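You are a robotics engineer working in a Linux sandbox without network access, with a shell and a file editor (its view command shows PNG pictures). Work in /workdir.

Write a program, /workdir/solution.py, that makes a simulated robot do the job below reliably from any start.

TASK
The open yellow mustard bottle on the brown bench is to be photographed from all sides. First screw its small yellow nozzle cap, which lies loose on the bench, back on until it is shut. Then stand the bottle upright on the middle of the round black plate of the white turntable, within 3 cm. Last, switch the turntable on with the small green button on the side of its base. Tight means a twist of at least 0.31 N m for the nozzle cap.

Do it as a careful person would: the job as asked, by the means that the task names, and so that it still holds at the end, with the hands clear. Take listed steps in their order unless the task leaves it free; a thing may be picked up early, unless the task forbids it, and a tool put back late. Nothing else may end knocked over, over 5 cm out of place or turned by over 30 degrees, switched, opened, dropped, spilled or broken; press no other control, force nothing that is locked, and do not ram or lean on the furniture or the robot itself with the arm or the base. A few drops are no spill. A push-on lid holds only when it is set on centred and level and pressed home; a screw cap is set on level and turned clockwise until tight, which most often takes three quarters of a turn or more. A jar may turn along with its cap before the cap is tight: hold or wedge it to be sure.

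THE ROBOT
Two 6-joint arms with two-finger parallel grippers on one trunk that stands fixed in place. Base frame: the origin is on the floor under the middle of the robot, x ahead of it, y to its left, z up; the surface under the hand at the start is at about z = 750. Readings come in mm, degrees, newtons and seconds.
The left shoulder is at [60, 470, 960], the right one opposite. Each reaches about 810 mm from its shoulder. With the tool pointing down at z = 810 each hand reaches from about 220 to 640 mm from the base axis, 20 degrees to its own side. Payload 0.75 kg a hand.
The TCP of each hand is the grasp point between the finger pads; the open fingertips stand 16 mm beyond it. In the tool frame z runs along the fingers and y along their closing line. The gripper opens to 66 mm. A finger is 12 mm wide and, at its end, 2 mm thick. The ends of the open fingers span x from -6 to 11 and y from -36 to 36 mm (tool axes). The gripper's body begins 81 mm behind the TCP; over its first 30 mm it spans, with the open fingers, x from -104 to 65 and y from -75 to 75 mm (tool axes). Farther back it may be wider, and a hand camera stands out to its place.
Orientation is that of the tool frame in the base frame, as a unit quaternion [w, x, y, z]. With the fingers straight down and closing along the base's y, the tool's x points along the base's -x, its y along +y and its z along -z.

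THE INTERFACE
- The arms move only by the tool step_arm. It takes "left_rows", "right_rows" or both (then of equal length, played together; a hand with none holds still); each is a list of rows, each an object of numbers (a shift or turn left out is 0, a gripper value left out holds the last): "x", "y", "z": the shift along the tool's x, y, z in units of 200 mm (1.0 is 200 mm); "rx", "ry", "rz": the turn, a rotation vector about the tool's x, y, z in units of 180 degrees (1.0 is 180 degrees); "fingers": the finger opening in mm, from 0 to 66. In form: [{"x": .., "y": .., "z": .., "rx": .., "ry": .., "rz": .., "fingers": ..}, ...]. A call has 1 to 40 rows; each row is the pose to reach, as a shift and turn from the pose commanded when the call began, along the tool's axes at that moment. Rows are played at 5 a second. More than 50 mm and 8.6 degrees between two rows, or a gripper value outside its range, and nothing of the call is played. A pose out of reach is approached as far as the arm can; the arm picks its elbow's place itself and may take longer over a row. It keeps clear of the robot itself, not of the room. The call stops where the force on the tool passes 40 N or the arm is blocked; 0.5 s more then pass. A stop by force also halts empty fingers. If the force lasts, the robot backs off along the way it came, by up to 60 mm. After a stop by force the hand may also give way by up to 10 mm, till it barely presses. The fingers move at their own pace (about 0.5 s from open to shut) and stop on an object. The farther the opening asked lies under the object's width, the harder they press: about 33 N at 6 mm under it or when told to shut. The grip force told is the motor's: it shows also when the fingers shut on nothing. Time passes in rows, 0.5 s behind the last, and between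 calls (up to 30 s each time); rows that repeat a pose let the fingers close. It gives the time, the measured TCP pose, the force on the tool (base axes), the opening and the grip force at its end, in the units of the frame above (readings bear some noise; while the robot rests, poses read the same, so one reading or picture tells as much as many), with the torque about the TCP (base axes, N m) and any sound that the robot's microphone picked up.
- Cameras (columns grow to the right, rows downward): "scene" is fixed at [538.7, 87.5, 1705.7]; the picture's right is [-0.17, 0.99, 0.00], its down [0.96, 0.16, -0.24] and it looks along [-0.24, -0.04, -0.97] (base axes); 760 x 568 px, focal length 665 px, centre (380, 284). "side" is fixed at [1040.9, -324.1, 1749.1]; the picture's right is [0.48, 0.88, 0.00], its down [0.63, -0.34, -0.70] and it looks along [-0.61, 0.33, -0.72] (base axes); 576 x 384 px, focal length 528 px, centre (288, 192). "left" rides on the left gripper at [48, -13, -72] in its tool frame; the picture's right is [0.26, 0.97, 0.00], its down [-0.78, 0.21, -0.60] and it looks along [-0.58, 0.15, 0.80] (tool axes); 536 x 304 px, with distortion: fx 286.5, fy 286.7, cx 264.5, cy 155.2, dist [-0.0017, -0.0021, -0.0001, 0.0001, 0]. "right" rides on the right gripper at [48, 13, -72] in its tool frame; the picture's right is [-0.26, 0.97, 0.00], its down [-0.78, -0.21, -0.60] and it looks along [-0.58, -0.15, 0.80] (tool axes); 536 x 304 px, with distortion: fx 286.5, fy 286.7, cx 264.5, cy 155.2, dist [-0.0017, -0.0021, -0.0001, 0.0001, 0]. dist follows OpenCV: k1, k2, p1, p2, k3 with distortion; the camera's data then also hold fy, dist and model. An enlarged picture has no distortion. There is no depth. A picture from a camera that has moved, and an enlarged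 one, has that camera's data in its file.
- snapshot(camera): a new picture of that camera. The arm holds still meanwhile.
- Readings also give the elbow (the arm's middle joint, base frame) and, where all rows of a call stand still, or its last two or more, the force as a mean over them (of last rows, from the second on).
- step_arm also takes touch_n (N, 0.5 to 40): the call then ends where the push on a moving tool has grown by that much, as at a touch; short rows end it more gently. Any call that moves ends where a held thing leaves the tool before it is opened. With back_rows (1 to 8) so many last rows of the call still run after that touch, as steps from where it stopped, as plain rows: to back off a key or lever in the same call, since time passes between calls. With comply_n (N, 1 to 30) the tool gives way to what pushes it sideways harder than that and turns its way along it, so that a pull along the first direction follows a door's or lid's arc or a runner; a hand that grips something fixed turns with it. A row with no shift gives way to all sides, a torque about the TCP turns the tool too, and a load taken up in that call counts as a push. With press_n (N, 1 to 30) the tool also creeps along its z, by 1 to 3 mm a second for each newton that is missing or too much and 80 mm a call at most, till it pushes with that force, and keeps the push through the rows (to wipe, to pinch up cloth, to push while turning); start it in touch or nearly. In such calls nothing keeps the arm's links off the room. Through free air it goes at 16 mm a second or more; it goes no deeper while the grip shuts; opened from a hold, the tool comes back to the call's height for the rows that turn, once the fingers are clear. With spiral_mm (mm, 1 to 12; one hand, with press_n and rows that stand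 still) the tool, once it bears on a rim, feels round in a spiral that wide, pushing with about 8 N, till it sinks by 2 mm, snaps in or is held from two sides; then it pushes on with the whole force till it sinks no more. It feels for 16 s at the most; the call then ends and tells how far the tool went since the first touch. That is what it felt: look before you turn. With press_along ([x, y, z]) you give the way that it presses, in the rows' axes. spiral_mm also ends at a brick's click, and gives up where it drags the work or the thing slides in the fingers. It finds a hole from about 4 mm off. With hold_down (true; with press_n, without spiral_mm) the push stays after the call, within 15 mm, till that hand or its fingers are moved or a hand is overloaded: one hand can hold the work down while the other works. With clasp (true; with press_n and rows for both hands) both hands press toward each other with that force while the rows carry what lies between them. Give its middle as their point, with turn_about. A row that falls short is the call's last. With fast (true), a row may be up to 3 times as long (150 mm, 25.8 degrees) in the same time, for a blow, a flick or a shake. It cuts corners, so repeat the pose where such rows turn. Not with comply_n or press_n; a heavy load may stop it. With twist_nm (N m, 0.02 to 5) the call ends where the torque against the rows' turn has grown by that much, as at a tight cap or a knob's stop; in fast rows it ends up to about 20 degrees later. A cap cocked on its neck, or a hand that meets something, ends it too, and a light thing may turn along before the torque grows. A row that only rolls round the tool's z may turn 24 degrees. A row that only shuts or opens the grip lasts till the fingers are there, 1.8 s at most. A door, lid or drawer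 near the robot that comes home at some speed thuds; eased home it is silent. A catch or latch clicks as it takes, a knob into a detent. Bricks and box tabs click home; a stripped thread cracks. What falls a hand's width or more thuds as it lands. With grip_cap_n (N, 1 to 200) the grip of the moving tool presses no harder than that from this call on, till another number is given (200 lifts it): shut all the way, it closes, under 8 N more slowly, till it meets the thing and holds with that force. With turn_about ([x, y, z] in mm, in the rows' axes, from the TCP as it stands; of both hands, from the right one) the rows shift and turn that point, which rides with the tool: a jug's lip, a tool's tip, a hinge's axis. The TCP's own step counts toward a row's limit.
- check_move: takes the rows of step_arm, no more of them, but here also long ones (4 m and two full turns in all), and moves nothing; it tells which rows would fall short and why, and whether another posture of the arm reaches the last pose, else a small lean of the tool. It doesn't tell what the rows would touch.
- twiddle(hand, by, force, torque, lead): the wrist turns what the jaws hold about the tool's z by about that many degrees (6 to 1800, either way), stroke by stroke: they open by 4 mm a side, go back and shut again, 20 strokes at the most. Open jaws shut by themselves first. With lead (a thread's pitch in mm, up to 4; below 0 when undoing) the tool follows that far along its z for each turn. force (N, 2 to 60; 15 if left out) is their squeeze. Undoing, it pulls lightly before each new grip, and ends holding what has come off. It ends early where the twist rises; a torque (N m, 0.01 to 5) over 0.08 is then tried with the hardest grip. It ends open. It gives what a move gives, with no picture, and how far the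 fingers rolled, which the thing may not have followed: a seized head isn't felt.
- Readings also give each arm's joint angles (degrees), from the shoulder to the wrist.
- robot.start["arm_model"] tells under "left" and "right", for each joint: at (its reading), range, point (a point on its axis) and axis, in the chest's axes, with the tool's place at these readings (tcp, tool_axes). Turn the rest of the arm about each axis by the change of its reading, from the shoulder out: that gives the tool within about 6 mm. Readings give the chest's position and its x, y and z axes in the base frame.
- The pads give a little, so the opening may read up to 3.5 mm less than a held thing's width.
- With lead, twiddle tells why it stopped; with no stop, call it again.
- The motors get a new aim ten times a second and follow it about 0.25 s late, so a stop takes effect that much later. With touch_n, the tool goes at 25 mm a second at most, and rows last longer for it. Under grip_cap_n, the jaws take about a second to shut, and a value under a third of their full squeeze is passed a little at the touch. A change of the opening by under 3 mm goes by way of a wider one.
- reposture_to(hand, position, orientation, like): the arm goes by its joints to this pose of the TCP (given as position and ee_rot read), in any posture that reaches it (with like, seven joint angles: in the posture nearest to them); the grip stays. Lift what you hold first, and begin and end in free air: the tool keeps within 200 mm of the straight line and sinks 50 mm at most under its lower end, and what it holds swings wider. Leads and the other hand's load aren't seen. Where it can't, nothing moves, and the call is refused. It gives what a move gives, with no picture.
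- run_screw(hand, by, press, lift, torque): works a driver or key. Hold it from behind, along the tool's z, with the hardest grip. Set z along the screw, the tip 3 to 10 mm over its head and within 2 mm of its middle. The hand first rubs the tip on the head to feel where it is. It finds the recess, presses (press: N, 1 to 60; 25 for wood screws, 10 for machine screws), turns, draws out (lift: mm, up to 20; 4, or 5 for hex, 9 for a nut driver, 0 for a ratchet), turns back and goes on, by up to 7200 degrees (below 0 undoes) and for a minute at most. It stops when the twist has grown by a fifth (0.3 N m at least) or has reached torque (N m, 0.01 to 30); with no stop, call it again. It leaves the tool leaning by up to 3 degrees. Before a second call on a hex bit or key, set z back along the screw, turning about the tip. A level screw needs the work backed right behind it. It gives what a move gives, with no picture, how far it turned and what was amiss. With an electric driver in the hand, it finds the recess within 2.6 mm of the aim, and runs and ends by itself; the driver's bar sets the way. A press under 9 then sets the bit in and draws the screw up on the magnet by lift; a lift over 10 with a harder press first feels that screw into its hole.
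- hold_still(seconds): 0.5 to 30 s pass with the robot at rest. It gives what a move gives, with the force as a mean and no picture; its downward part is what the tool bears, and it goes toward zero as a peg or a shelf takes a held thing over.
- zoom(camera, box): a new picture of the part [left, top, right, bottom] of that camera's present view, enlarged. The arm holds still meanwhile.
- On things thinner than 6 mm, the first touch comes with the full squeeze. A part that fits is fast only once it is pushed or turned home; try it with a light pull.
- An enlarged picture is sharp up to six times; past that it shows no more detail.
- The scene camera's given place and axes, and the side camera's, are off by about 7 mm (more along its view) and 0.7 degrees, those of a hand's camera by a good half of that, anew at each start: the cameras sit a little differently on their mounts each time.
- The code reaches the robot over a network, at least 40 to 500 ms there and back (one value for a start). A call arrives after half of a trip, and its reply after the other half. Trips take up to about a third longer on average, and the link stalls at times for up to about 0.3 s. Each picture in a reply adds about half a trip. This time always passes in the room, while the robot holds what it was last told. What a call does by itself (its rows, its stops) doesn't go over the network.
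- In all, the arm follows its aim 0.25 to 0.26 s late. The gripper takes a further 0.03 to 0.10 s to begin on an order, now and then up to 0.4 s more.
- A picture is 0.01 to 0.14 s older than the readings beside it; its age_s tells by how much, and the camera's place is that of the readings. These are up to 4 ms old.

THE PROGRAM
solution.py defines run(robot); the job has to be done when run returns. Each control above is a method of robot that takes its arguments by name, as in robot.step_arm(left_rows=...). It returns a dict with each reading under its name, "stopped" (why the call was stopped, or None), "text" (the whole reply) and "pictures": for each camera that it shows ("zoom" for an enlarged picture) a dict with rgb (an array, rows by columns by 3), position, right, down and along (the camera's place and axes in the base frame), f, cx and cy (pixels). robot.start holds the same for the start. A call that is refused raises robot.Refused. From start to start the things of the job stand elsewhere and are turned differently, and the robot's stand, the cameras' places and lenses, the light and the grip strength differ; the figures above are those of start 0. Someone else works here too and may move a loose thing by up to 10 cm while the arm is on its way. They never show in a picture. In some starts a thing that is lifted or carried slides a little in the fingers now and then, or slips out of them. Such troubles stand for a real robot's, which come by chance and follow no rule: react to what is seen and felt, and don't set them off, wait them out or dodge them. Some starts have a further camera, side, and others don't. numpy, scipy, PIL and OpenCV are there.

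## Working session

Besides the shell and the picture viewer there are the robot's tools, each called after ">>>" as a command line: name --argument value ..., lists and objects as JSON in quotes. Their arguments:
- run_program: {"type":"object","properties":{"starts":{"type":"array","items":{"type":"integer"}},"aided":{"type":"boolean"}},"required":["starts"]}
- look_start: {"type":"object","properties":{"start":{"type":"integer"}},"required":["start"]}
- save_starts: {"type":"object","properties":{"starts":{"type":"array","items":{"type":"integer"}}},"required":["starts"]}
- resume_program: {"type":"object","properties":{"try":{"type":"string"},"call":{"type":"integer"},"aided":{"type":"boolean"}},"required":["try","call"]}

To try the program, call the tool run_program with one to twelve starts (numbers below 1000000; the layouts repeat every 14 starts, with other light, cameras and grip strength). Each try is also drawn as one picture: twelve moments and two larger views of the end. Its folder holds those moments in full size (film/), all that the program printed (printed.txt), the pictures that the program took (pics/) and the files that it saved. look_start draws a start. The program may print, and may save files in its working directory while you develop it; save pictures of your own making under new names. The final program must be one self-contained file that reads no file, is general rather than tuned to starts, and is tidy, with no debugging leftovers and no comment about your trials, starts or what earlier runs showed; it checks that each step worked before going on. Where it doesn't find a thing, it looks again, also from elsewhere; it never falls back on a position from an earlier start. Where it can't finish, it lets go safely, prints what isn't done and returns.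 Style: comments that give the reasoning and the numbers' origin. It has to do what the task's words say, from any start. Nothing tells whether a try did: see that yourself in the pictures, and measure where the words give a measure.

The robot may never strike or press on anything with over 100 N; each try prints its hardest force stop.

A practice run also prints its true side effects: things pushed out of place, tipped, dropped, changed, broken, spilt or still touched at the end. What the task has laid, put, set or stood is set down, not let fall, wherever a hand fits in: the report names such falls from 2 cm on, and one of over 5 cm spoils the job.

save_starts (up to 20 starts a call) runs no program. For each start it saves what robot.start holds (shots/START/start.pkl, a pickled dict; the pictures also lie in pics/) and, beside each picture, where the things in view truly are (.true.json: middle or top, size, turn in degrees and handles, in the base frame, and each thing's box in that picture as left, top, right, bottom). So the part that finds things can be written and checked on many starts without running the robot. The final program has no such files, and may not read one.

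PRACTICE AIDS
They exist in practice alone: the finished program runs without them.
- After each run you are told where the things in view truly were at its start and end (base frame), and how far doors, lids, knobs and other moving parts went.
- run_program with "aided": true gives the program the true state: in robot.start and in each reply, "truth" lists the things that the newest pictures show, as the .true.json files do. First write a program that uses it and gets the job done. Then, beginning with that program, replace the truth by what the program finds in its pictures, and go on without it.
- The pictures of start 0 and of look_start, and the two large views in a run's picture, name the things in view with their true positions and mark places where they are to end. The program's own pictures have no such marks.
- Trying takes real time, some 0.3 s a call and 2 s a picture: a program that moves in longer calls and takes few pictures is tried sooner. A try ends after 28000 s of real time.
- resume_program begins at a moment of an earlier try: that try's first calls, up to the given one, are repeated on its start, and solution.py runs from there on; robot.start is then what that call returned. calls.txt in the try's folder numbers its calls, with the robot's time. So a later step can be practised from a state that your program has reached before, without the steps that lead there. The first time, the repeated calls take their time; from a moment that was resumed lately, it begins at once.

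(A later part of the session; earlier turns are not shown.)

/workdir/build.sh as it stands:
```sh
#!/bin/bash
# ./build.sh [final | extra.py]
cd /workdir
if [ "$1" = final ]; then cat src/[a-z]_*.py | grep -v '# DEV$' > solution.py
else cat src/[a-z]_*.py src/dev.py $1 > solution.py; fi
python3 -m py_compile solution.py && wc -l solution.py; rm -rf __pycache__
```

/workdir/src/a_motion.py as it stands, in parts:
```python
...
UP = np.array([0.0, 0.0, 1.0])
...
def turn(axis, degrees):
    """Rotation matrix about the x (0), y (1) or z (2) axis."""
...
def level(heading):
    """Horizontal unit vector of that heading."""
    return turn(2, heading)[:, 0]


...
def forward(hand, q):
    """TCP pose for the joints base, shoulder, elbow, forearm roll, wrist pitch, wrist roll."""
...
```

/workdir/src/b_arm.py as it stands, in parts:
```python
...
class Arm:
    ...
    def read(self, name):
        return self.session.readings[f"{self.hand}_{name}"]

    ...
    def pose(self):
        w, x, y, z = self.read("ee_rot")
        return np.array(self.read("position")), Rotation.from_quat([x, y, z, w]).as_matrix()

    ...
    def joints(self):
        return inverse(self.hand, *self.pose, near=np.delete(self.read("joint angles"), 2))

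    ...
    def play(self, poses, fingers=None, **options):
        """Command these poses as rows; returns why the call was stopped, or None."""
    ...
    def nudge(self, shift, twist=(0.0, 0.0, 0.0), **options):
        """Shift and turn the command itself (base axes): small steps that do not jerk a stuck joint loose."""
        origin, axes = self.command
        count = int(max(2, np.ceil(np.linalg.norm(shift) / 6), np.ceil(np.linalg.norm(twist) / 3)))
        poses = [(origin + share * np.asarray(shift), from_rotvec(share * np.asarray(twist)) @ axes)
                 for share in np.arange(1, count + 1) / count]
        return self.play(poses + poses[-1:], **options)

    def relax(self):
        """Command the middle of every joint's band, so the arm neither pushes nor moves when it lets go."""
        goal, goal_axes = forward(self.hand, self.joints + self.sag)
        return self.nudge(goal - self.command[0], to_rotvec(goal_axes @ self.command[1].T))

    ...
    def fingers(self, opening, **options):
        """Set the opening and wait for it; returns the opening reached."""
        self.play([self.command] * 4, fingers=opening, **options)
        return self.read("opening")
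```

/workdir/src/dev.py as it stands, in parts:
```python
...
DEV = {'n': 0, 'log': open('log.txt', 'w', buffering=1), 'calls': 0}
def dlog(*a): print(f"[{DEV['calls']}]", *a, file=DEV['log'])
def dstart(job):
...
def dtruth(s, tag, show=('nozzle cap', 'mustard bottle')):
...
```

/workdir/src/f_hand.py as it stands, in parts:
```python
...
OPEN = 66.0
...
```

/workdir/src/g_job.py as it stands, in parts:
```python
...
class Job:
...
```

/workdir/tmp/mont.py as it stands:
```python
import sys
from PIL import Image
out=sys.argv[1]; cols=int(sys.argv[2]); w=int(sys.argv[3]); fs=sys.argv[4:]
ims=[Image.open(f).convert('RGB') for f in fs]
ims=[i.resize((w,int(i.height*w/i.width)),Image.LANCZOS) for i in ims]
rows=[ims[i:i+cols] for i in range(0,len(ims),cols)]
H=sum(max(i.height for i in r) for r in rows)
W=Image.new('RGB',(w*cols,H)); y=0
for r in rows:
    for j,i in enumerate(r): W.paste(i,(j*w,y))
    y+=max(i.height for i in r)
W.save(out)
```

View /workdir/runs/026_start0/film.png

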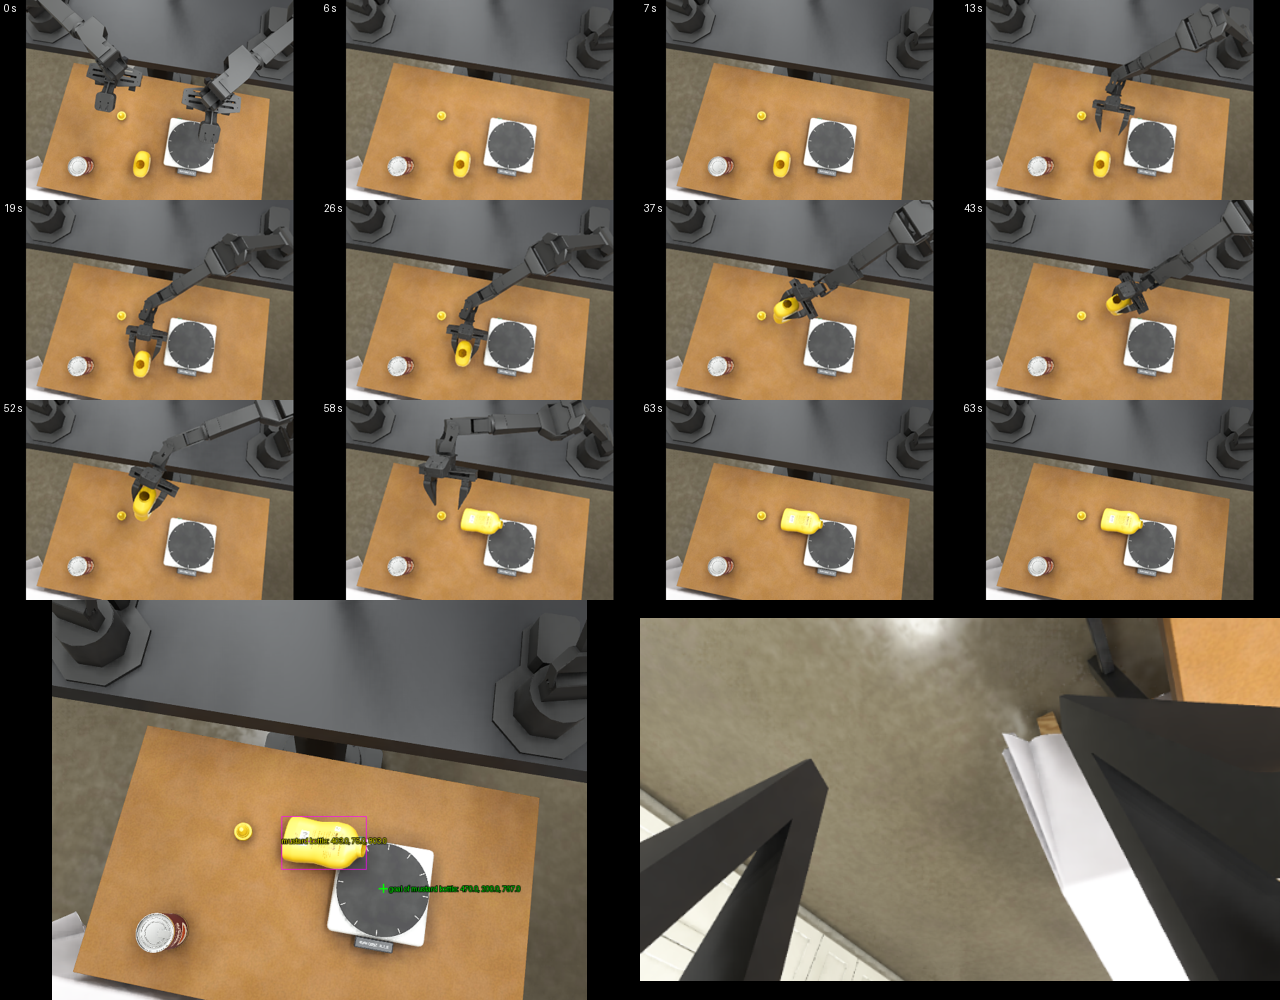

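```bash
cd /workdir && for s in 2 4 7; do echo == $s; grep -v '^ \|^,\|STATE' runs/026_start$s/log.txt | sed -n '/pressed/,$p' | sed 's/T\(.*\) noz \[[^]]*\] y[-0-9.]* /T\1 /; s/\.0,/,/g; s/\.0\]/]/g; s/  */ /g; s/\[ /[/g; s/| mus \[[^]]*\] y[-0-9.]* //; s/ up \[[^]]*\] hd [-0-9]*//; s/capup \[[^]]*\] //' | grep -v ' mv \|fit cap' | cut -c1-150; done; python3 tmp/mont.py tmp/m0.png 2 760 runs/026_start2/f087.png runs/026_start2/f092.png runs/026_start2/f098.png runs/026_start2/f103.png runs/026_start4/f107.png runs/026_start4/f113.png
```

```text
== 2
[86] T pressed t6 t0 [-46. -154. 177.]
[87] in hand [3.4 0.1 17.2] [-0.4 -0.7 -57. ]
[89] fit2 0.85 neck [285.3 -36.6 909.8] cap-neck [6. 0.7 68. ] capmid-botmid [14.8 2.3 164.6]
[90] T t2 t0 [1. 1. 164.]
[92] fit2 0.93 neck [288. -35.5 912.1] cap-neck [2.9 0.2 32.4] capmid-botmid [11.6 1.6 129. ]
[93] T t1 t0 [1. 1. 130.]
[95] fit2 0.83 neck [288.9 -35.7 912. ] cap-neck [1.8 1.2 20.1] capmid-botmid [10.5 2.6 116.7]
[96] T t1 t0 [0. 2. 118.]
[96] steer [-0.1 -1. 0.3] [0. -0.1 -0.2]
[98] fit2 0.81 neck [289.8 -35.3 911.9] cap-neck [0.8 0.8 9.8] capmid-botmid [9.4 2.1 106.4]
[99] T t1 t0 [0. 2. 108.]
[99] steer [-0.4 -0.4 1.9] [0.2 -0. 0.1]
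[100] down [295.9 -34.6 936.2] 3.6 [4.1, 6.2, 5.4] [0. -1. 0.4 -0.1 -0.3 -0.2] 
[101] down [295.5 -35.1 931.2] 4.6 [3.1, 6.4, 5.3] [0. -0.8 0.2 -0.1 -0.3 -0. ] 
[102] down [295.5 -35.6 927.9] 7.3 [3.4, 8.3, 10.1] [0.1 -0.6 0.3 -0.1 -0.6 -0. ] 
[103] fit2 0.74 neck [291.1 -35.6 911.8] cap-neck [-0.2 1.1 -0.9] capmid-botmid [8.3 2.2 95.7]
[104] T t0 t0 [-1. 2. 97.]
[105] turn [297.2 -36.7 927.8] 96.0 [0.2 -0.4 0. 0.2 -0.3 0.4] [-0.19, 0.13, 0.09] 35.6
[106] turn [296.4 -36.4 927.8] 117.0 [0.1 -0.5 0.1 0.1 -0.4 0.1] [-0.09, 0.04, 0.08] 35.6
[107] turn [295.6 -36.1 927.7] 136.0 [0. -0.4 -0.1 0.1 -0.2 0.5] [-0.54, 0.2, 0.16] 35.6
[108] turn [296.1 -36.3 927.8] 156.0 [0.1 -0.4 -0. 0.2 -0.3 0.2] [-0.28, 0.13, 0.07] 35.6
[109] turn [296.6 -36. 927.9] 175.0 [0.3 -0.4 0. -0.4 -0.2 1.7] [-0.53, 0.16, 0.12] 35.6
[110] turn [296.8 -35.9 927.8] 175.0 [0.3 -0.4 -0. -0.3 -0.1 21.6] [-0.47, 0.17, 0.09] 35.6
[111] turn [297.3 -35.9 927.7] 175.0 [0.4 -0.4 0. -0.6 -0.1 41.3] [-0.51, 0.14, 0.1] 35.6
[112] T turned t0 t0 [4. 3. 97.]
== 4
[95] T pressed t2 t0 [-29. -147. 179.]
[96] in hand [-0.3 -0.7 16. ] [0. 0. -57.]
[98] fit2 0.76 neck [302.6 -26.4 912.9] cap-neck [-3.4 2. 71.7] capmid-botmid [-5.3 4.2 168.7]
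[99] T t1 t0 [-2. 1. 171.]
[101] fit2 0.63 neck [301.6 -25.9 912.4] cap-neck [-0.7 3.2 37.8] capmid-botmid [-2.6 5.1 134.7]
[102] T t1 t0 [0. 2. 136.]
[104] fit2 0.59 neck [301.2 -25.1 912.2] cap-neck [-1.2 0.5 19.4] capmid-botmid [-3.1 2.5 116.4]
[105] T t1 t0 [0. 0. 118.]
[105] steer [-0.8 0.2 -0.6] [0.2 -0.2 0.1]
[107] fit2 0.55 neck [301.1 -24.7 912.2] cap-neck [0.6 -0.1 9.3] capmid-botmid [-1.4 2. 106.3]
[108] T t0 t0 [1. 0. 107.]
[108] steer [0.7 0.4 1.2] [-0. 0.3 0.2]
[109] down [300.8 -23.6 930.3] -1.1 [-0.3, 0.1, 3.4] [-0.1 -0.3 -0.1 -0.1 -0. 0.2] 
[110] down [300.6 -24.2 924.4] -1.0 [1.5, 5.9, 6] [-0.1 -0.1 -0.5 -0.1 0.3 0.3] 
[111] down [300.4 -23.7 922. ] 2.6 [5.1, 8.9, 16.1] [-0.1 0.1 -0. -0.1 -0.2 0.3] 
[112] down [300.4 -23.7 922. ] 8.6 [4.1, 8.9, 20.8] [-0.1 0.7 0.1 -0. -0.6 0.3] 
[113] fit2 0.46 neck [301.3 -24.4 912.2] cap-neck [-0.2 -0.4 -6.1] capmid-botmid [-2.2 1.6 90.9]
[114] T t0 t0 [1. 0. 93.]
[115] turn [300.5 -23.5 921.7] 90.0 [-0.1 0.6 0.1 -0.1 -0.5 0.6] [-0.64, 0.28, 0.04] 35.1
[116] turn [300.6 -23.4 921.5] 110.0 [-0.1 0.6 0.1 -0.1 -0.4 0.5] [-0.61, 0.39, 0.04] 35.1
[117] turn [300.6 -23.4 921.3] 130.0 [-0.1 0.8 -0.1 -0.1 -0.1 0.2] [0.05, 0.04, 0.06] 35.1
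[118] turn [301.3 -23.4 920.9] 150.0 [-0.1 0.5 0.2 0. -0.4 0.5] [-0.25, 0.14, 0.04] 35.1
[119] turn [301.6 -23.5 920.7] 170.0 [-0.1 0.5 0.1 0.1 -0.3 0.5] [-0.42, 0.31, 0.02] 35.1
[120] turn [301.8 -23.6 920.7] 175.0 [0.1 0.6 0. -0.2 -0.2 15.8] [-0.58, -0.01, 0.08] 35.1
[121] turn [302.1 -23.8 920.6] 175.0 [0.3 0.7 -0.1 -0.7 0. 35.7] [-0.3, -0.31, 0.05] 35.1
[122] T turned t1 t0 [0. 0. 92.]
== 7
[87] T pressed t5 t0 [72. -123. 164.]
[88] in hand [1.7 1.3 18. ] [0.5 -0.5 -57. ]
[90] fit2 0.83 neck [413.7 -63. 913.4] cap-neck [-10.6 5.5 79.9] capmid-botmid [-17.1 8. 176.7]
[91] T t1 t0 [-4. 5. 179.]
[93] fit2 0.84 neck [410.9 -63.3 912.6] cap-neck [-2.4 2.4 32.8] capmid-botmid [-8.7 5. 129.5]
[94] T t1 t0 [1. 2. 131.]
[96] fit2 0.7 neck [409.7 -63.4 912.2] cap-neck [-1.5 -0.3 19. ] capmid-botmid [-7.8 2.1 115.7]
[97] T t1 t0 [0. -1. 117.]
[97] steer [-0.7 0.4 -1.1] [0. -0.2 -0.2]
[99] fit2 0.71 neck [408.8 -63.3 912.1] cap-neck [0.5 0.1 7. ] capmid-botmid [-6. 2.4 103.8]
[100] T t0 t0 [0. 0. 105.]
[100] steer [0.6 0.4 -1.1] [-0. 0.2 -0.1]
[101] down [410.2 -62.2 934.3] 3.2 [15.6, 19.3, 2.7] [-0.1 -2.4 0.1 0.2 -0.4 0.1] 
[102] down [409.4 -63.2 926.5] 1.4 [15.1, 20.6, 1.8] [-0.1 -2.2 -0.4 0.1 -0. 0.2] 
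[103] down [409.5 -62.9 924.9] 5.8 [14.1, 19, 6.3] [-0.1 -2. -0.1 0. -0.3 0.1] 
[104] down [409.6 -62.9 924.9] 11.8 [11.5, 16.8, 10.3] [-0.1 -1.4 0.1 0.1 -0.5 0.3] 
[105] fit2 0.68 neck [408. -63.1 912. ] cap-neck [1. -0. -5.1] capmid-botmid [-5.7 2.1 91.6]
[106] T t0 t0 [0. -1. 93.]
[107] turn [409.3 -63.6 925. ] 36.0 [-0.1 -1. -0.6 0.3 -0. 0.2] [-0.02, -0.47, 0.11] 35.7
[108] turn [409.4 -64.1 924.8] 56.0 [-0.1 -1. -0.7 0.3 0. 0.4] [-0.7, 0.04, 0.07] 35.6
[109] turn [409. -65.1 924.9] 76.0 [-0. -1. -0.6 0.2 -0.4 0.4] [-0.99, 0.6, 0.03] 35.7
[110] turn [408.6 -65.5 924.6] 96.0 [-0. -1. -0.6 0.2 -0.5 0.3] [-0.84, 0.61, 0.07] 35.7
[111] turn [408.3 -65.1 924.2] 115.0 [0. -1.1 -0.6 -0.1 -0.5 0.5] [-0.15, 0.3, 0.11] 35.7
[112] turn [408.5 -64.8 923.7] 136.0 [0.1 -1. -0.8 -0.3 -0.1 0.4] [0.1, 0.65, 0.08] 35.7
[113] turn [408.2 -64.6 923.5] 156.0 [0. -1.1 -0.8 -0.2 -0.2 0.4] [0.49, 0.3, 0.12] 35.7
[114] T turned t1 t1 [0. 0. 91.]
```

View /workdir/tmp/m0.png

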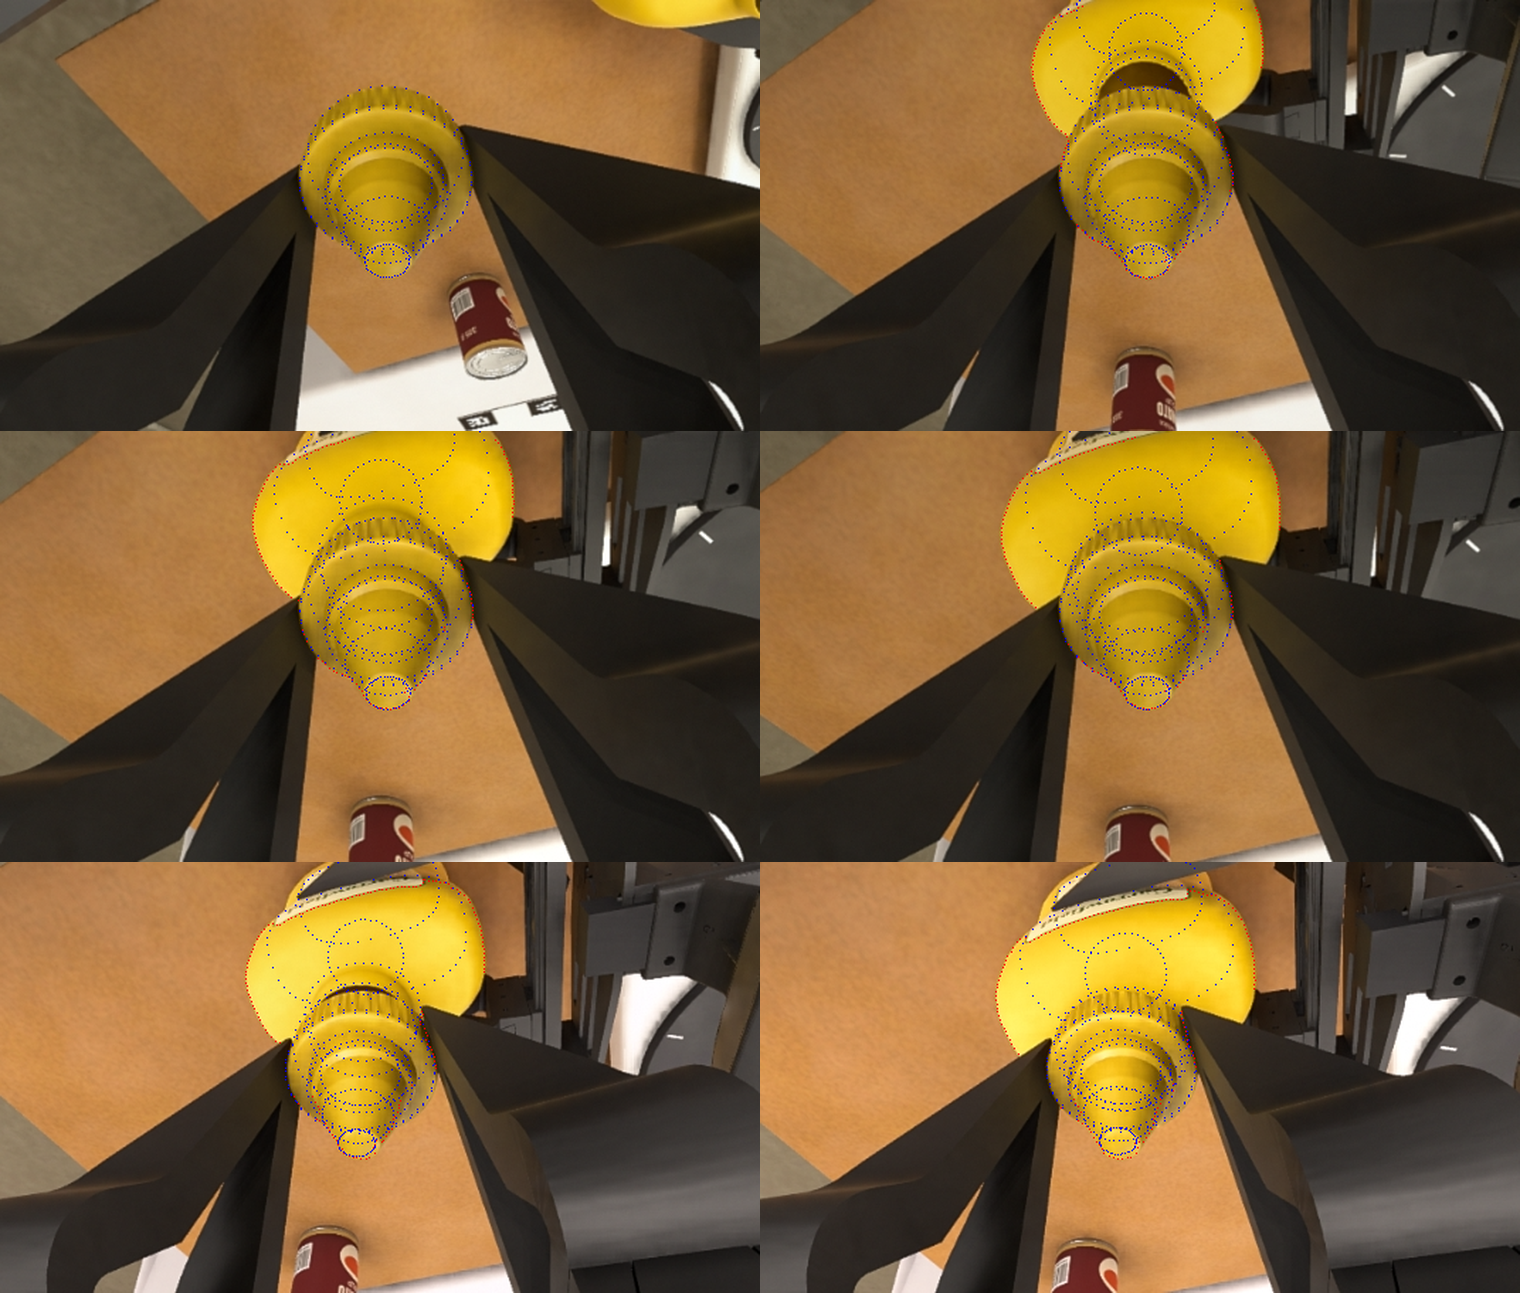

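```bash
cd /workdir && cat > tmp/e13.py <<'E'
def roll(R, deg, per=4.0, **k):
    o, a = R.command
    n = int(np.ceil(abs(deg) / per))
    return R.play([(o, a @ turn(2, deg * (i + 1) / n)) for i in range(n)], **k)
def st(R, tag, s=None):
    dlog(tag, R.pose[0], 'q5', R.joints[5].round(1), 'lag', np.round(R.lag, 2).tolist(), 'Tz', round(float(np.dot(R.read('wrist_torque'), R.pose[1][:, 2])), 2), R.read('opening'), R.read('contact_force'), s or '')
def run(robot):
    job = Job(robot); dstart(job); DEV['aided'] = True
    R = job.right
    R.command = forward('right', R.joints + np.array([0.1, -0.6, 0.3, -0.1, -0.6, 0]))
    st(R, 'start')
    s = R.play([R.command] * 3, press_n=5, spiral_mm=4); st(R, 'spiral', s)
    dtruth(job.session, 'spiral')
    for k in range(4):
        s = roll(R, 20); st(R, 'turn', s)
    dtruth(job.session, 'turned')
E
./build.sh tmp/e13.py; cp tmp/e13.py tmp/e14.py; python3 - <<'E'
s=open('/workdir/tmp/e14.py').read()
s=s.replace("""    s = R.play([R.command] * 3, press_n=5, spiral_mm=4); st(R, 'spiral', s)
""","""    o, a = R.command; o = o - 4 * UP; z = R.pose[0][2]
    for r in (2, 3.5, 5, 6.5, 8):
        for half in (0, 180):
            s = R.play([(o + r * level(h), a) for h in range(half, half + 180, 30)]); st(R, f'ring {r}', s)
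        dtruth(job.session, '')
        if R.pose[0][2] < z - 3: break
    R.play([(o, a)] * 2)
""")
open('/workdir/tmp/e14.py','w').write(s)
E
```

```text
1163 solution.py
```

>>> resume_program --try "026_start2" --call 102 --aided true

```text
start 2: the program ran to its end; ended at 132 s after 7 calls; force stops 0; side effects: mustard bottle is still touched; mustard bottle/cap is still touched; picture: runs/027_start2/film.png
truly, at the start (base frame, mm): mustard bottle middle [510.0, -114.0, 830.0], turned 180.0 degrees; photo turntable top [470.0, 150.0, 797.0], turned 0.0 degrees; turntable button middle [373.0, 92.0, 769.0], slid to -0.0 (shut 0.0, open 2.0); nozzle cap middle [400.0, -100.0, 767.0], turned 180.0 degrees; turntable plate middle [470.0, 150.0, 793.0], turned to -0.0 degrees (shut 0.0, open 90.0); photo turntable middle [470.0, 150.0, 768.0], turned -90.0 degrees; soup can middle [620.0, -200.0, 801.0], turned 180.0 degrees; battery pack middle [576.0, 150.0, 769.0], turned -90.0 degrees
truly, at the end (base frame, mm): mustard bottle middle [292.0, -26.0, 830.0], turned -104.0 degrees; photo turntable top [470.0, 150.0, 797.0], turned 0.0 degrees; turntable button middle [373.0, 92.0, 769.0], slid to -0.0 (shut 0.0, open 2.0); nozzle cap middle [292.0, -26.0, 922.0], turned -15.0 degrees; turntable plate middle [470.0, 150.0, 793.0], turned to -0.0 degrees (shut 0.0, open 90.0); photo turntable middle [470.0, 150.0, 768.0], turned -90.0 degrees; battery pack middle [576.0, 150.0, 769.0], turned -90.0 degrees; soup can middle [620.0, -200.0, 801.0], turned 180.0 degrees
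truly, parts that move: turntable button slides from 0 (shut) to 2 (open) mm: -0 at the start, -0 to -0 on the way, -0 at the end; turntable plate turns from 0 (shut) to 90 (open) degrees: -0 at the start, -0 to -0 on the way, -0 at the end
```

```bash
cd /workdir && cat runs/027*/log.txt | sed 's/  */ /g; s/\[ /[/g' | cut -c1-330; ./build.sh tmp/e14.py
```

```text
[0] start [295.4 -35.4 927.9] q5 76.7 lag [0.1, -0.6, 0.3, -0.1, -0.6, 0.0] Tz 0.07 35.7 [8.1, 15.0, 13.3] 
[1] TEXT step_arm the right tool went since the first touch: [1.7, -1.9, -4.4] | stopped in row 3 (right hand): it sank and bears again, or is held from two sides; the commanded pose is now the measured one
[1] spiral [297.1 -37.5 923. ] q5 76.0 lag [0.0, 0.0, 0.0, 0.0, 0.0, 0.0] Tz -0.03 35.7 [8.7, 14.3, 8.3] stopped in row 3 (right hand): it sank and bears again, or is held from two sides; the commanded pose is now the measured one
[2] T spiral noz [291.0, -27.0, 923.0] y65.0 t1 | mus [290.0, -28.0, 830.0] y-104.0 t0 [1. 1. 93.]
[3] turn [296.9 -38.2 922.9] q5 95.7 lag [-0.05, 0.05, -0.09, 0.19, -0.08, 0.34] Tz -0.04 35.7 [1.0, -0.4, 1.7] 
[4] turn [296.6 -38.6 922.5] q5 115.5 lag [-0.02, 0.13, -0.31, 0.09, 0.04, 0.55] Tz -0.08 35.7 [3.9, 5.7, 2.2] 
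[5] turn [296.3 -38.8 922.3] q5 135.7 lag [-0.04, 0.06, -0.25, 0.09, -0.12, 0.36] Tz -0.08 35.7 [-4.6, -8.5, -2.4] 
[6] turn [295.3 -38.7 922.1] q5 155.8 lag [-0.1, 0.07, -0.3, -0.04, -0.17, 0.18] Tz -0.05 35.7 [-4.8, -8.7, -3.4] 
[7] T turned noz [292.0, -26.0, 922.0] y-15.0 t0 | mus [292.0, -26.0, 830.0] y-104.0 t0 [0. 0. 92.]
1169 solution.py
```

>>> resume_program --try "026_start2" --call 102 --aided true

```text
start 2: the program ran to its end; ended at 138 s after 22 calls; force stops 0; side effects: mustard bottle is still touched; mustard bottle/cap is still touched; picture: runs/028_start2/film.png
truly, at the start (base frame, mm): mustard bottle middle [510.0, -114.0, 830.0], turned 180.0 degrees; photo turntable top [470.0, 150.0, 797.0], turned 0.0 degrees; turntable button middle [373.0, 92.0, 769.0], slid to -0.0 (shut 0.0, open 2.0); nozzle cap middle [400.0, -100.0, 767.0], turned 180.0 degrees; turntable plate middle [470.0, 150.0, 793.0], turned to -0.0 degrees (shut 0.0, open 90.0); photo turntable middle [470.0, 150.0, 768.0], turned -90.0 degrees; soup can middle [620.0, -200.0, 801.0], turned 180.0 degrees; battery pack middle [576.0, 150.0, 769.0], turned -90.0 degrees
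truly, at the end (base frame, mm): mustard bottle middle [291.0, -27.0, 830.0], turned -104.0 degrees; photo turntable top [470.0, 150.0, 797.0], turned 0.0 degrees; turntable button middle [373.0, 92.0, 769.0], slid to -0.0 (shut 0.0, open 2.0); nozzle cap middle [291.0, -27.0, 922.0], turned -15.0 degrees; turntable plate middle [470.0, 150.0, 793.0], turned to -0.0 degrees (shut 0.0, open 90.0); photo turntable middle [470.0, 150.0, 768.0], turned -90.0 degrees; battery pack middle [576.0, 150.0, 769.0], turned -90.0 degrees; soup can middle [620.0, -200.0, 801.0], turned 180.0 degrees
truly, parts that move: turntable button slides from 0 (shut) to 2 (open) mm: -0 at the start, -0 to -0 on the way, -0 at the end; turntable plate turns from 0 (shut) to 90 (open) degrees: -0 at the start, -0 to -0 on the way, -0 at the end
```

```bash
cd /workdir && cat runs/028*/log.txt | sed 's/  */ /g; s/\[ /[/g' | cut -c1-200
```

```text
[0] start [295.4 -35.4 927.9] q5 76.7 lag [0.1, -0.6, 0.3, -0.1, -0.6, 0.0] Tz 0.07 35.7 [8.1, 15.0, 13.3] 
[1] ring 2 [295.9 -34.9 927.8] q5 76.6 lag [0.37, -0.23, 0.43, -0.15, -0.65, 0.27] Tz -0.01 35.7 [8.3, 11.7, 15.2] 
[2] ring 2 [295.7 -35. 927.9] q5 76.6 lag [-0.13, 0.12, -0.12, -0.08, -0.01, -0.11] Tz 0.02 35.7 [-4.3, -3.9, 7.4] 
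[3] T noz [289.0, -25.0, 927.0] y65.0 t1 | mus [290.0, -27.0, 830.0] y-104.0 t0 [-1. 2. 97.]
[4] ring 3.5 [296.4 -33.9 927.8] q5 76.8 lag [0.49, -0.24, 0.46, -0.02, -0.38, 0.25] Tz -0.03 35.7 [9.9, 15.0, 16.1] 
[5] ring 3.5 [295.9 -34.6 927.9] q5 76.5 lag [-0.3, 0.3, -0.42, -0.11, 0.47, -0.26] Tz -0.01 35.7 [-3.4, -4.1, 5.9] 
[6] T noz [289.0, -24.0, 928.0] y65.0 t1 | mus [290.0, -28.0, 830.0] y-104.0 t0 [-1. 4. 98.]
[7] ring 5 [296.7 -33.2 927.7] q5 76.9 lag [0.58, -0.26, 0.49, 0.16, -0.2, 0.32] Tz -0.07 35.7 [11.3, 14.2, 15.0] 
[8] ring 5 [295.7 -35.6 928.3] q5 76.3 lag [-0.35, 0.45, -0.62, -0.33, 0.43, -0.14] Tz 0.06 35.7 [-9.6, -13.2, 3.1] 
[9] T noz [289.0, -25.0, 928.0] y65.0 t1 | mus [290.0, -28.0, 830.0] y-104.0 t0 [-1. 3. 98.]
[10] ring 6.5 [297.3 -32.5 927.6] q5 77.0 lag [0.81, -0.48, 0.85, 0.06, -0.39, 0.45] Tz -0.05 35.7 [13.2, 15.3, 14.9] 
[11] ring 6.5 [295.6 -35.8 928. ] q5 76.1 lag [-0.52, 0.49, -0.74, -0.33, 0.52, -0.19] Tz 0.02 35.7 [-10.7, -12.5, 2.4] 
[12] T noz [289.0, -25.0, 928.0] y66.0 t1 | mus [290.0, -28.0, 830.0] y-104.0 t0 [-1. 3. 98.]
[13] ring 8 [296.6 -31.5 927.5] q5 77.3 lag [0.79, -0.44, 0.78, 0.23, -0.16, 0.29] Tz -0.07 35.7 [14.3, 16.7, 13.9] 
[14] ring 8 [296.8 -38.4 923.5] q5 75.7 lag [-0.4, 0.07, -0.92, -0.39, 0.35, 0.07] Tz 0.04 35.7 [-13.2, -15.8, 0.6] 
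[15] T noz [290.0, -28.0, 923.0] y66.0 t0 | mus [290.0, -28.0, 830.0] y-104.0 t0 [0. 0. 93.]
[17] T spiral noz [290.0, -28.0, 923.0] y65.0 t0 | mus [290.0, -28.0, 830.0] y-104.0 t0 [0. 0. 93.]
[18] turn [295.8 -38.8 923.1] q5 96.1 lag [0.28, -0.0, -0.87, 0.04, 0.02, 0.58] Tz -0.07 35.7 [-5.6, -13.1, 2.4] 
[19] turn [295.5 -39.2 922.9] q5 116.0 lag [0.26, -0.2, -0.59, 0.08, -0.45, 0.68] Tz -0.11 35.7 [0.3, -4.5, 8.6] 
[20] turn [295.3 -39.2 922.8] q5 136.2 lag [0.26, -0.19, -0.62, 0.03, -0.44, 0.47] Tz -0.09 35.7 [-5.4, -13.3, 4.1] 
[21] turn [295.1 -38.9 922.9] q5 156.1 lag [0.23, -0.24, -0.52, 0.02, -0.51, 0.62] Tz -0.08 35.7 [-6.2, -11.1, 5.1] 
[22] T turned noz [291.0, -27.0, 922.0] y-15.0 t0 | mus [291.0, -27.0, 830.0] y-104.0 t0 [0. 0. 92.]
```

```bash
cd /workdir && python3 - <<'E'
s=open('/workdir/tmp/e13.py').read()
s=s[:s.index('def run(')]+'''
def run(robot):
    job = Job(robot); dstart(job); DEV['aided'] = True
    R = job.right
    R.command = forward('right', R.joints + np.array([0., -1.1, -0.8, -0.2, -0.2, 0.4])); R.sag = np.array([0, -2.9, -0.5, 0, 0, 0])
    st(R, 'start')
    for k in range(5):
        R.nudge(7 * UP); st(R, 'pull')
    dtruth(job.session, 'pulled')
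    R.relax(); st(R, 'relaxed')
    R.fingers(OPEN); st(R, 'open')
    dtruth(job.session, 'open')
    roll(R, -310, 8); st(R, 'back')
    R.fingers(0); st(R, 'closed')
    dtruth(job.session, 'closed')
    for k in range(31):
        s = roll(R, 10, 2.5); st(R, 'turn', s)
        if k % 4 == 3: dtruth(job.session, '')
    dtruth(job.session, 'turned')
'''
open('/workdir/tmp/e15.py','w').write(s)
E
./build.sh tmp/e15.py; grep STATE -A12 runs/026_start7/log.txt | tail -3
```

```text
1172 solution.py
[110] turn [408.6 -65.5 924.6] 96.0 [-0.  -1.  -0.6  0.2 -0.5  0.3] [-0.84, 0.61, 0.07] 35.7
[111] turn [408.3 -65.1 924.2] 115.0 [ 0.  -1.1 -0.6 -0.1 -0.5  0.5] [-0.15, 0.3, 0.11] 35.7
[112] turn [408.5 -64.8 923.7] 136.0 [ 0.1 -1.  -0.8 -0.3 -0.1  0.4] [0.1, 0.65, 0.08] 35.7
```

>>> resume_program --try "026_start7" --call 113 --aided true

```text
start 7: the program ran to its end; ended at 206 s after 52 calls; force stops 1, the hardest at 40 N; side effects: mustard bottle is still touched; picture: runs/029_start7/film.png
truly, at the start (base frame, mm): mustard bottle middle [391.0, -55.0, 830.0], turned 180.0 degrees; photo turntable top [470.0, 150.0, 797.0], turned 0.0 degrees; turntable button middle [373.0, 92.0, 769.0], slid to -0.0 (shut 0.0, open 2.0); nozzle cap middle [287.0, -180.0, 767.0], turned 180.0 degrees; turntable plate middle [470.0, 150.0, 793.0], turned to -0.0 degrees (shut 0.0, open 90.0); soup can middle [507.0, -280.0, 801.0], turned 180.0 degrees; photo turntable middle [470.0, 150.0, 768.0], turned -90.0 degrees; battery pack middle [576.0, 150.0, 769.0], turned -90.0 degrees
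truly, at the end (base frame, mm): mustard bottle middle [408.0, -70.0, 831.0], turned -56.0 degrees; photo turntable top [470.0, 150.0, 797.0], turned 0.0 degrees; turntable button middle [373.0, 92.0, 769.0], slid to -0.0 (shut 0.0, open 2.0); nozzle cap middle [408.0, -71.0, 919.0], turned 108.0 degrees; soup can middle [507.0, -280.0, 801.0], turned 180.0 degrees; turntable plate middle [470.0, 150.0, 793.0], turned to -0.0 degrees (shut 0.0, open 90.0); photo turntable middle [470.0, 150.0, 768.0], turned -90.0 degrees; battery pack middle [576.0, 150.0, 769.0], turned -90.0 degrees
truly, parts that move: turntable button slides from 0 (shut) to 2 (open) mm: -0 at the start, -0 to -0 on the way, -0 at the end; turntable plate turns from 0 (shut) to 90 (open) degrees: -0 at the start, -0 to -0 on the way, -0 at the end
```

```bash
cd /workdir && cat runs/029*/log.txt | sed 's/  */ /g; s/\[ /[/g' | cut -c1-200
```

```text
[0] start [407.9 -64.3 923.4] q5 155.6 lag [0.0, -1.1, -0.8, -0.2, -0.2, 0.4] Tz -0.08 36.0 [-15.8, -20.9, -6.5] 
[1] pull [408.2 -64. 923.5] q5 155.7 lag [-0.03, -1.89, -0.72, -0.1, -0.11, 0.23] Tz -0.05 36.0 [-17.2, -23.4, -13.8] 
[2] pull [407.8 -64.5 924.4] q5 155.6 lag [-0.07, -2.35, -1.06, 0.0, 0.08, 0.15] Tz -0.04 36.0 [-17.4, -21.9, -18.3] 
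[3] pull [407.9 -65.7 927.4] q5 155.6 lag [-0.07, -2.49, -1.58, 0.26, 0.33, 0.09] Tz -0.01 36.0 [-17.5, -21.3, -20.8] 
[4] TEXT step_arm stopped in row 3 (right hand): the force on the tool passed its limit at 40 N (the readings are from after the stop); the commanded pose is now the measured one
[4] pull [409.2 -66.7 931.8] q5 155.6 lag [0.0, 0.0, 0.0, 0.0, 0.0, 0.0] Tz -0.02 36.0 [9.6, 12.2, 5.5] 
[5] pull [407.8 -67.9 932.2] q5 155.5 lag [0.0, -0.06, -1.15, -0.1, 0.76, -0.06] Tz 0.0 36.0 [-14.3, -18.3, -12.5] 
[6] T pulled noz [408.0, -73.0, 930.0] y-52.0 t1 | mus [407.0, -73.0, 839.0] y-57.0 t0 [1. 0. 91.]
[7] relaxed [408.4 -67.8 933.4] q5 155.5 lag [0.0, -3.02, -0.06, 0.11, -0.34, 0.02] Tz -0.06 36.0 [12.5, 14.7, -10.8] 
[8] open [408.8 -67.3 949.1] q5 155.6 lag [-0.02, -1.29, -0.13, 0.16, -0.25, -0.04] Tz -0.01 65.7 [12.9, 14.9, 0.5] 
[9] T open noz [409.0, -74.0, 930.0] y-52.0 t1 | mus [408.0, -72.0, 839.0] y-56.0 t1 [1. -2. 91.]
[11] back [407.6 -67. 948.7] q5 -153.9 lag [-0.07, -0.77, -1.12, -0.02, 0.64, -0.61] Tz 0.03 65.7 [-2.4, -3.5, -6.8] 
[12] closed [407.8 -67. 950. ] q5 -154.4 lag [-0.05, -0.77, -0.87, -0.03, 0.41, -0.1] Tz -0.02 13.9 [6.3, 7.6, -1.0] 
[13] T closed noz [409.0, -73.0, 927.0] y-52.0 t1 | mus [408.0, -71.0, 836.0] y-56.0 t1 [1. -2. 91.]
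[14] turn [407.7 -67.1 950.2] q5 -144.8 lag [-0.03, -0.77, -0.84, -0.08, 0.33, 0.37] Tz -0.11 13.9 [-4.0, -6.1, -2.3] 
[15] turn [407.5 -67.1 950.4] q5 -135.0 lag [-0.07, -0.69, -0.95, -0.02, 0.4, 0.53] Tz -0.11 13.9 [-3.9, -3.9, -3.5] 
[16] turn [407.2 -67.2 950.8] q5 -124.9 lag [-0.05, -0.85, -0.57, -0.12, -0.07, 0.49] Tz -0.06 13.8 [-8.7, -11.0, -5.1] 
[17] turn [407.2 -67.2 951.2] q5 -114.8 lag [-0.07, -0.72, -0.74, -0.06, 0.1, 0.33] Tz -0.09 13.8 [-7.0, -8.3, -5.4] 
[18] T noz [408.0, -74.0, 928.0] y-92.0 t1 | mus [408.0, -72.0, 838.0] y-56.0 t1 [0. -2. 90.]
[19] turn [407.3 -67.1 951.5] q5 -104.9 lag [-0.06, -0.8, -0.52, -0.1, -0.08, 0.46] Tz -0.08 13.8 [7.5, 9.0, -1.9] 
[20] turn [407.5 -67. 951.5] q5 -94.9 lag [-0.03, -0.81, -0.52, -0.16, -0.03, 0.42] Tz -0.07 13.8 [-3.8, -4.7, -8.5] 
[21] turn [407.7 -66.9 951.7] q5 -84.9 lag [-0.05, -0.76, -0.57, -0.07, 0.09, 0.4] Tz -0.06 13.5 [-7.2, -9.2, -10.9] 
[22] turn [407.7 -66.9 951.9] q5 -74.9 lag [-0.07, -0.78, -0.49, -0.01, -0.0, 0.42] Tz -0.05 13.5 [-8.9, -13.2, -10.9] 
[23] T noz [408.0, -74.0, 929.0] y-131.0 t1 | mus [408.0, -72.0, 839.0] y-56.0 t1 [0. -2. 90.]
[24] turn [407.9 -66.9 952.4] q5 -64.9 lag [-0.04, -0.75, -0.45, -0.06, -0.01, 0.45] Tz -0.1 13.5 [-0.5, -0.1, -6.0] 
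[25] turn [408.2 -66.8 952.3] q5 -54.8 lag [-0.06, -0.74, -0.49, 0.06, 0.11, 0.35] Tz -0.07 13.6 [7.3, 8.6, -1.5] 
[26] turn [408.3 -66.7 952.2] q5 -44.8 lag [-0.08, -0.81, -0.39, 0.1, 0.05, 0.39] Tz -0.13 13.6 [2.5, 2.7, -3.9] 
[27] turn [408.3 -66.8 952.3] q5 -34.7 lag [-0.05, -0.8, -0.38, 0.05, 0.01, 0.28] Tz -0.08 13.6 [-5.3, -7.7, -9.4] 
[28] T noz [408.0, -74.0, 929.0] y-171.0 t1 | mus [408.0, -72.0, 839.0] y-56.0 t1 [0. -2. 90.]
[29] turn [408.4 -66.8 952.4] q5 -24.8 lag [-0.04, -0.81, -0.35, 0.04, -0.0, 0.36] Tz -0.07 13.6 [-1.0, -2.1, -6.5] 
[30] turn [408.7 -66.7 951.8] q5 -15.1 lag [0.0, -0.73, -0.6, -0.02, 0.35, 0.61] Tz -0.1 13.5 [-0.5, -0.5, -8.1] 
[31] turn [408.5 -67. 951.9] q5 -5.1 lag [-0.03, -0.84, -0.39, 0.07, 0.02, 0.62] Tz -0.05 13.5 [-9.8, -13.1, -13.7] 
[32] turn [408.4 -67.2 952.8] q5 5.2 lag [-0.02, -0.71, -0.46, 0.06, 0.03, 0.37] Tz -0.09 13.5 [-8.2, -11.8, -11.5] 
[33] T noz [408.0, -74.0, 929.0] y149.0 t1 | mus [408.0, -73.0, 840.0] y-57.0 t1 [0. -1. 89.]
[34] turn [408.4 -67.1 951.9] q5 15.1 lag [-0.02, -0.74, -0.58, 0.03, 0.17, 0.45] Tz -0.09 13.5 [-5.5, -7.8, -9.8] 
[35] turn [408.5 -67.1 952. ] q5 25.3 lag [-0.04, -0.66, -0.69, 0.11, 0.31, 0.28] Tz -0.04 13.5 [-2.8, -3.8, -7.8] 
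[36] turn [408.4 -67.3 952. ] q5 35.2 lag [-0.05, -0.74, -0.56, 0.16, 0.11, 0.36] Tz -0.08 13.3 [-8.3, -11.0, -12.4] 
[37] turn [408.3 -67.4 952.1] q5 44.2 lag [-0.04, -0.71, -0.58, 0.13, 0.09, 1.38] Tz -0.26 13.3 [8.6, 9.7, -2.3] 
[38] T noz [408.0, -74.0, 928.0] y110.0 t1 | mus [408.0, -73.0, 839.0] y-57.0 t1 [0. -1. 89.]
[39] turn [408.5 -66.9 952. ] q5 54.9 lag [-0.08, -0.62, -0.77, 0.2, 0.43, 0.65] Tz -0.23 13.0 [9.1, 10.4, -2.8] 
[40] turn [408.3 -67.1 952.3] q5 64.5 lag [-0.06, -0.77, -0.44, 0.13, 0.01, 1.03] Tz -0.23 12.3 [-1.0, -2.7, -8.1] 
[41] turn [408.6 -66.1 953. ] q5 74.6 lag [-0.07, -0.77, -0.32, 0.04, 0.15, 0.91] Tz -0.28 11.6 [10.6, 12.3, 1.4] 
[42] turn [408.4 -66.2 953.3] q5 84.7 lag [-0.07, -0.67, -0.43, 0.03, 0.21, 0.83] Tz -0.2 10.9 [11.5, 14.5, 1.4] 
[43] T noz [408.0, -72.0, 926.0] y107.0 t0 | mus [408.0, -72.0, 837.0] y-56.0 t0 [0. 0. 89.]
[44] turn [408.1 -66.4 954. ] q5 94.8 lag [-0.12, -0.72, -0.2, 0.12, -0.13, 0.71] Tz -0.18 10.1 [-4.7, -6.5, -9.1] 
[45] turn [408. -66.3 954.9] q5 105.2 lag [-0.15, -0.57, -0.31, 0.14, -0.02, 0.36] Tz -0.12 9.1 [6.6, 8.0, -0.9] 
[46] TEXT step_arm stopped in row 4 (right hand): the held thing left the tool; the commanded pose is now the measured one
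[46] turn [408.5 -66.1 956.7] q5 115.4 lag [0.0, 0.0, 0.0, 0.0, 0.0, 0.0] Tz -0.03 0.0 [3.3, 4.2, 2.0] stopped in row 4 (right hand): the held thing left the tool; the commanded pose is now the measur
[47] turn [408.3 -66. 956.7] q5 124.9 lag [-0.03, 0.08, -0.15, 0.02, 0.14, 0.47] Tz -0.02 0.0 [8.4, 11.0, 5.7] 
[48] T noz [408.0, -71.0, 921.0] y108.0 t1 | mus [408.0, -70.0, 832.0] y-56.0 t1 [0. -1. 89.]
[49] turn [408.2 -66.3 955.6] q5 135.0 lag [-0.0, 0.11, -0.4, -0.02, 0.31, 0.37] Tz -0.04 0.0 [-1.9, -2.1, -1.1] 
[50] turn [408.1 -66.5 955.8] q5 144.7 lag [0.02, 0.05, -0.25, -0.06, 0.1, 0.67] Tz -0.02 0.0 [1.4, 2.8, 2.0] 
[51] turn [407.8 -66.4 956.2] q5 154.9 lag [-0.02, 0.07, -0.21, -0.05, 0.02, 0.47] Tz 0.01 0.0 [-8.2, -9.2, -5.1] 
[52] T turned noz [408.0, -71.0, 920.0] y108.0 t1 | mus [408.0, -70.0, 831.0] y-56.0 t1 [0. -1. 89.]
```

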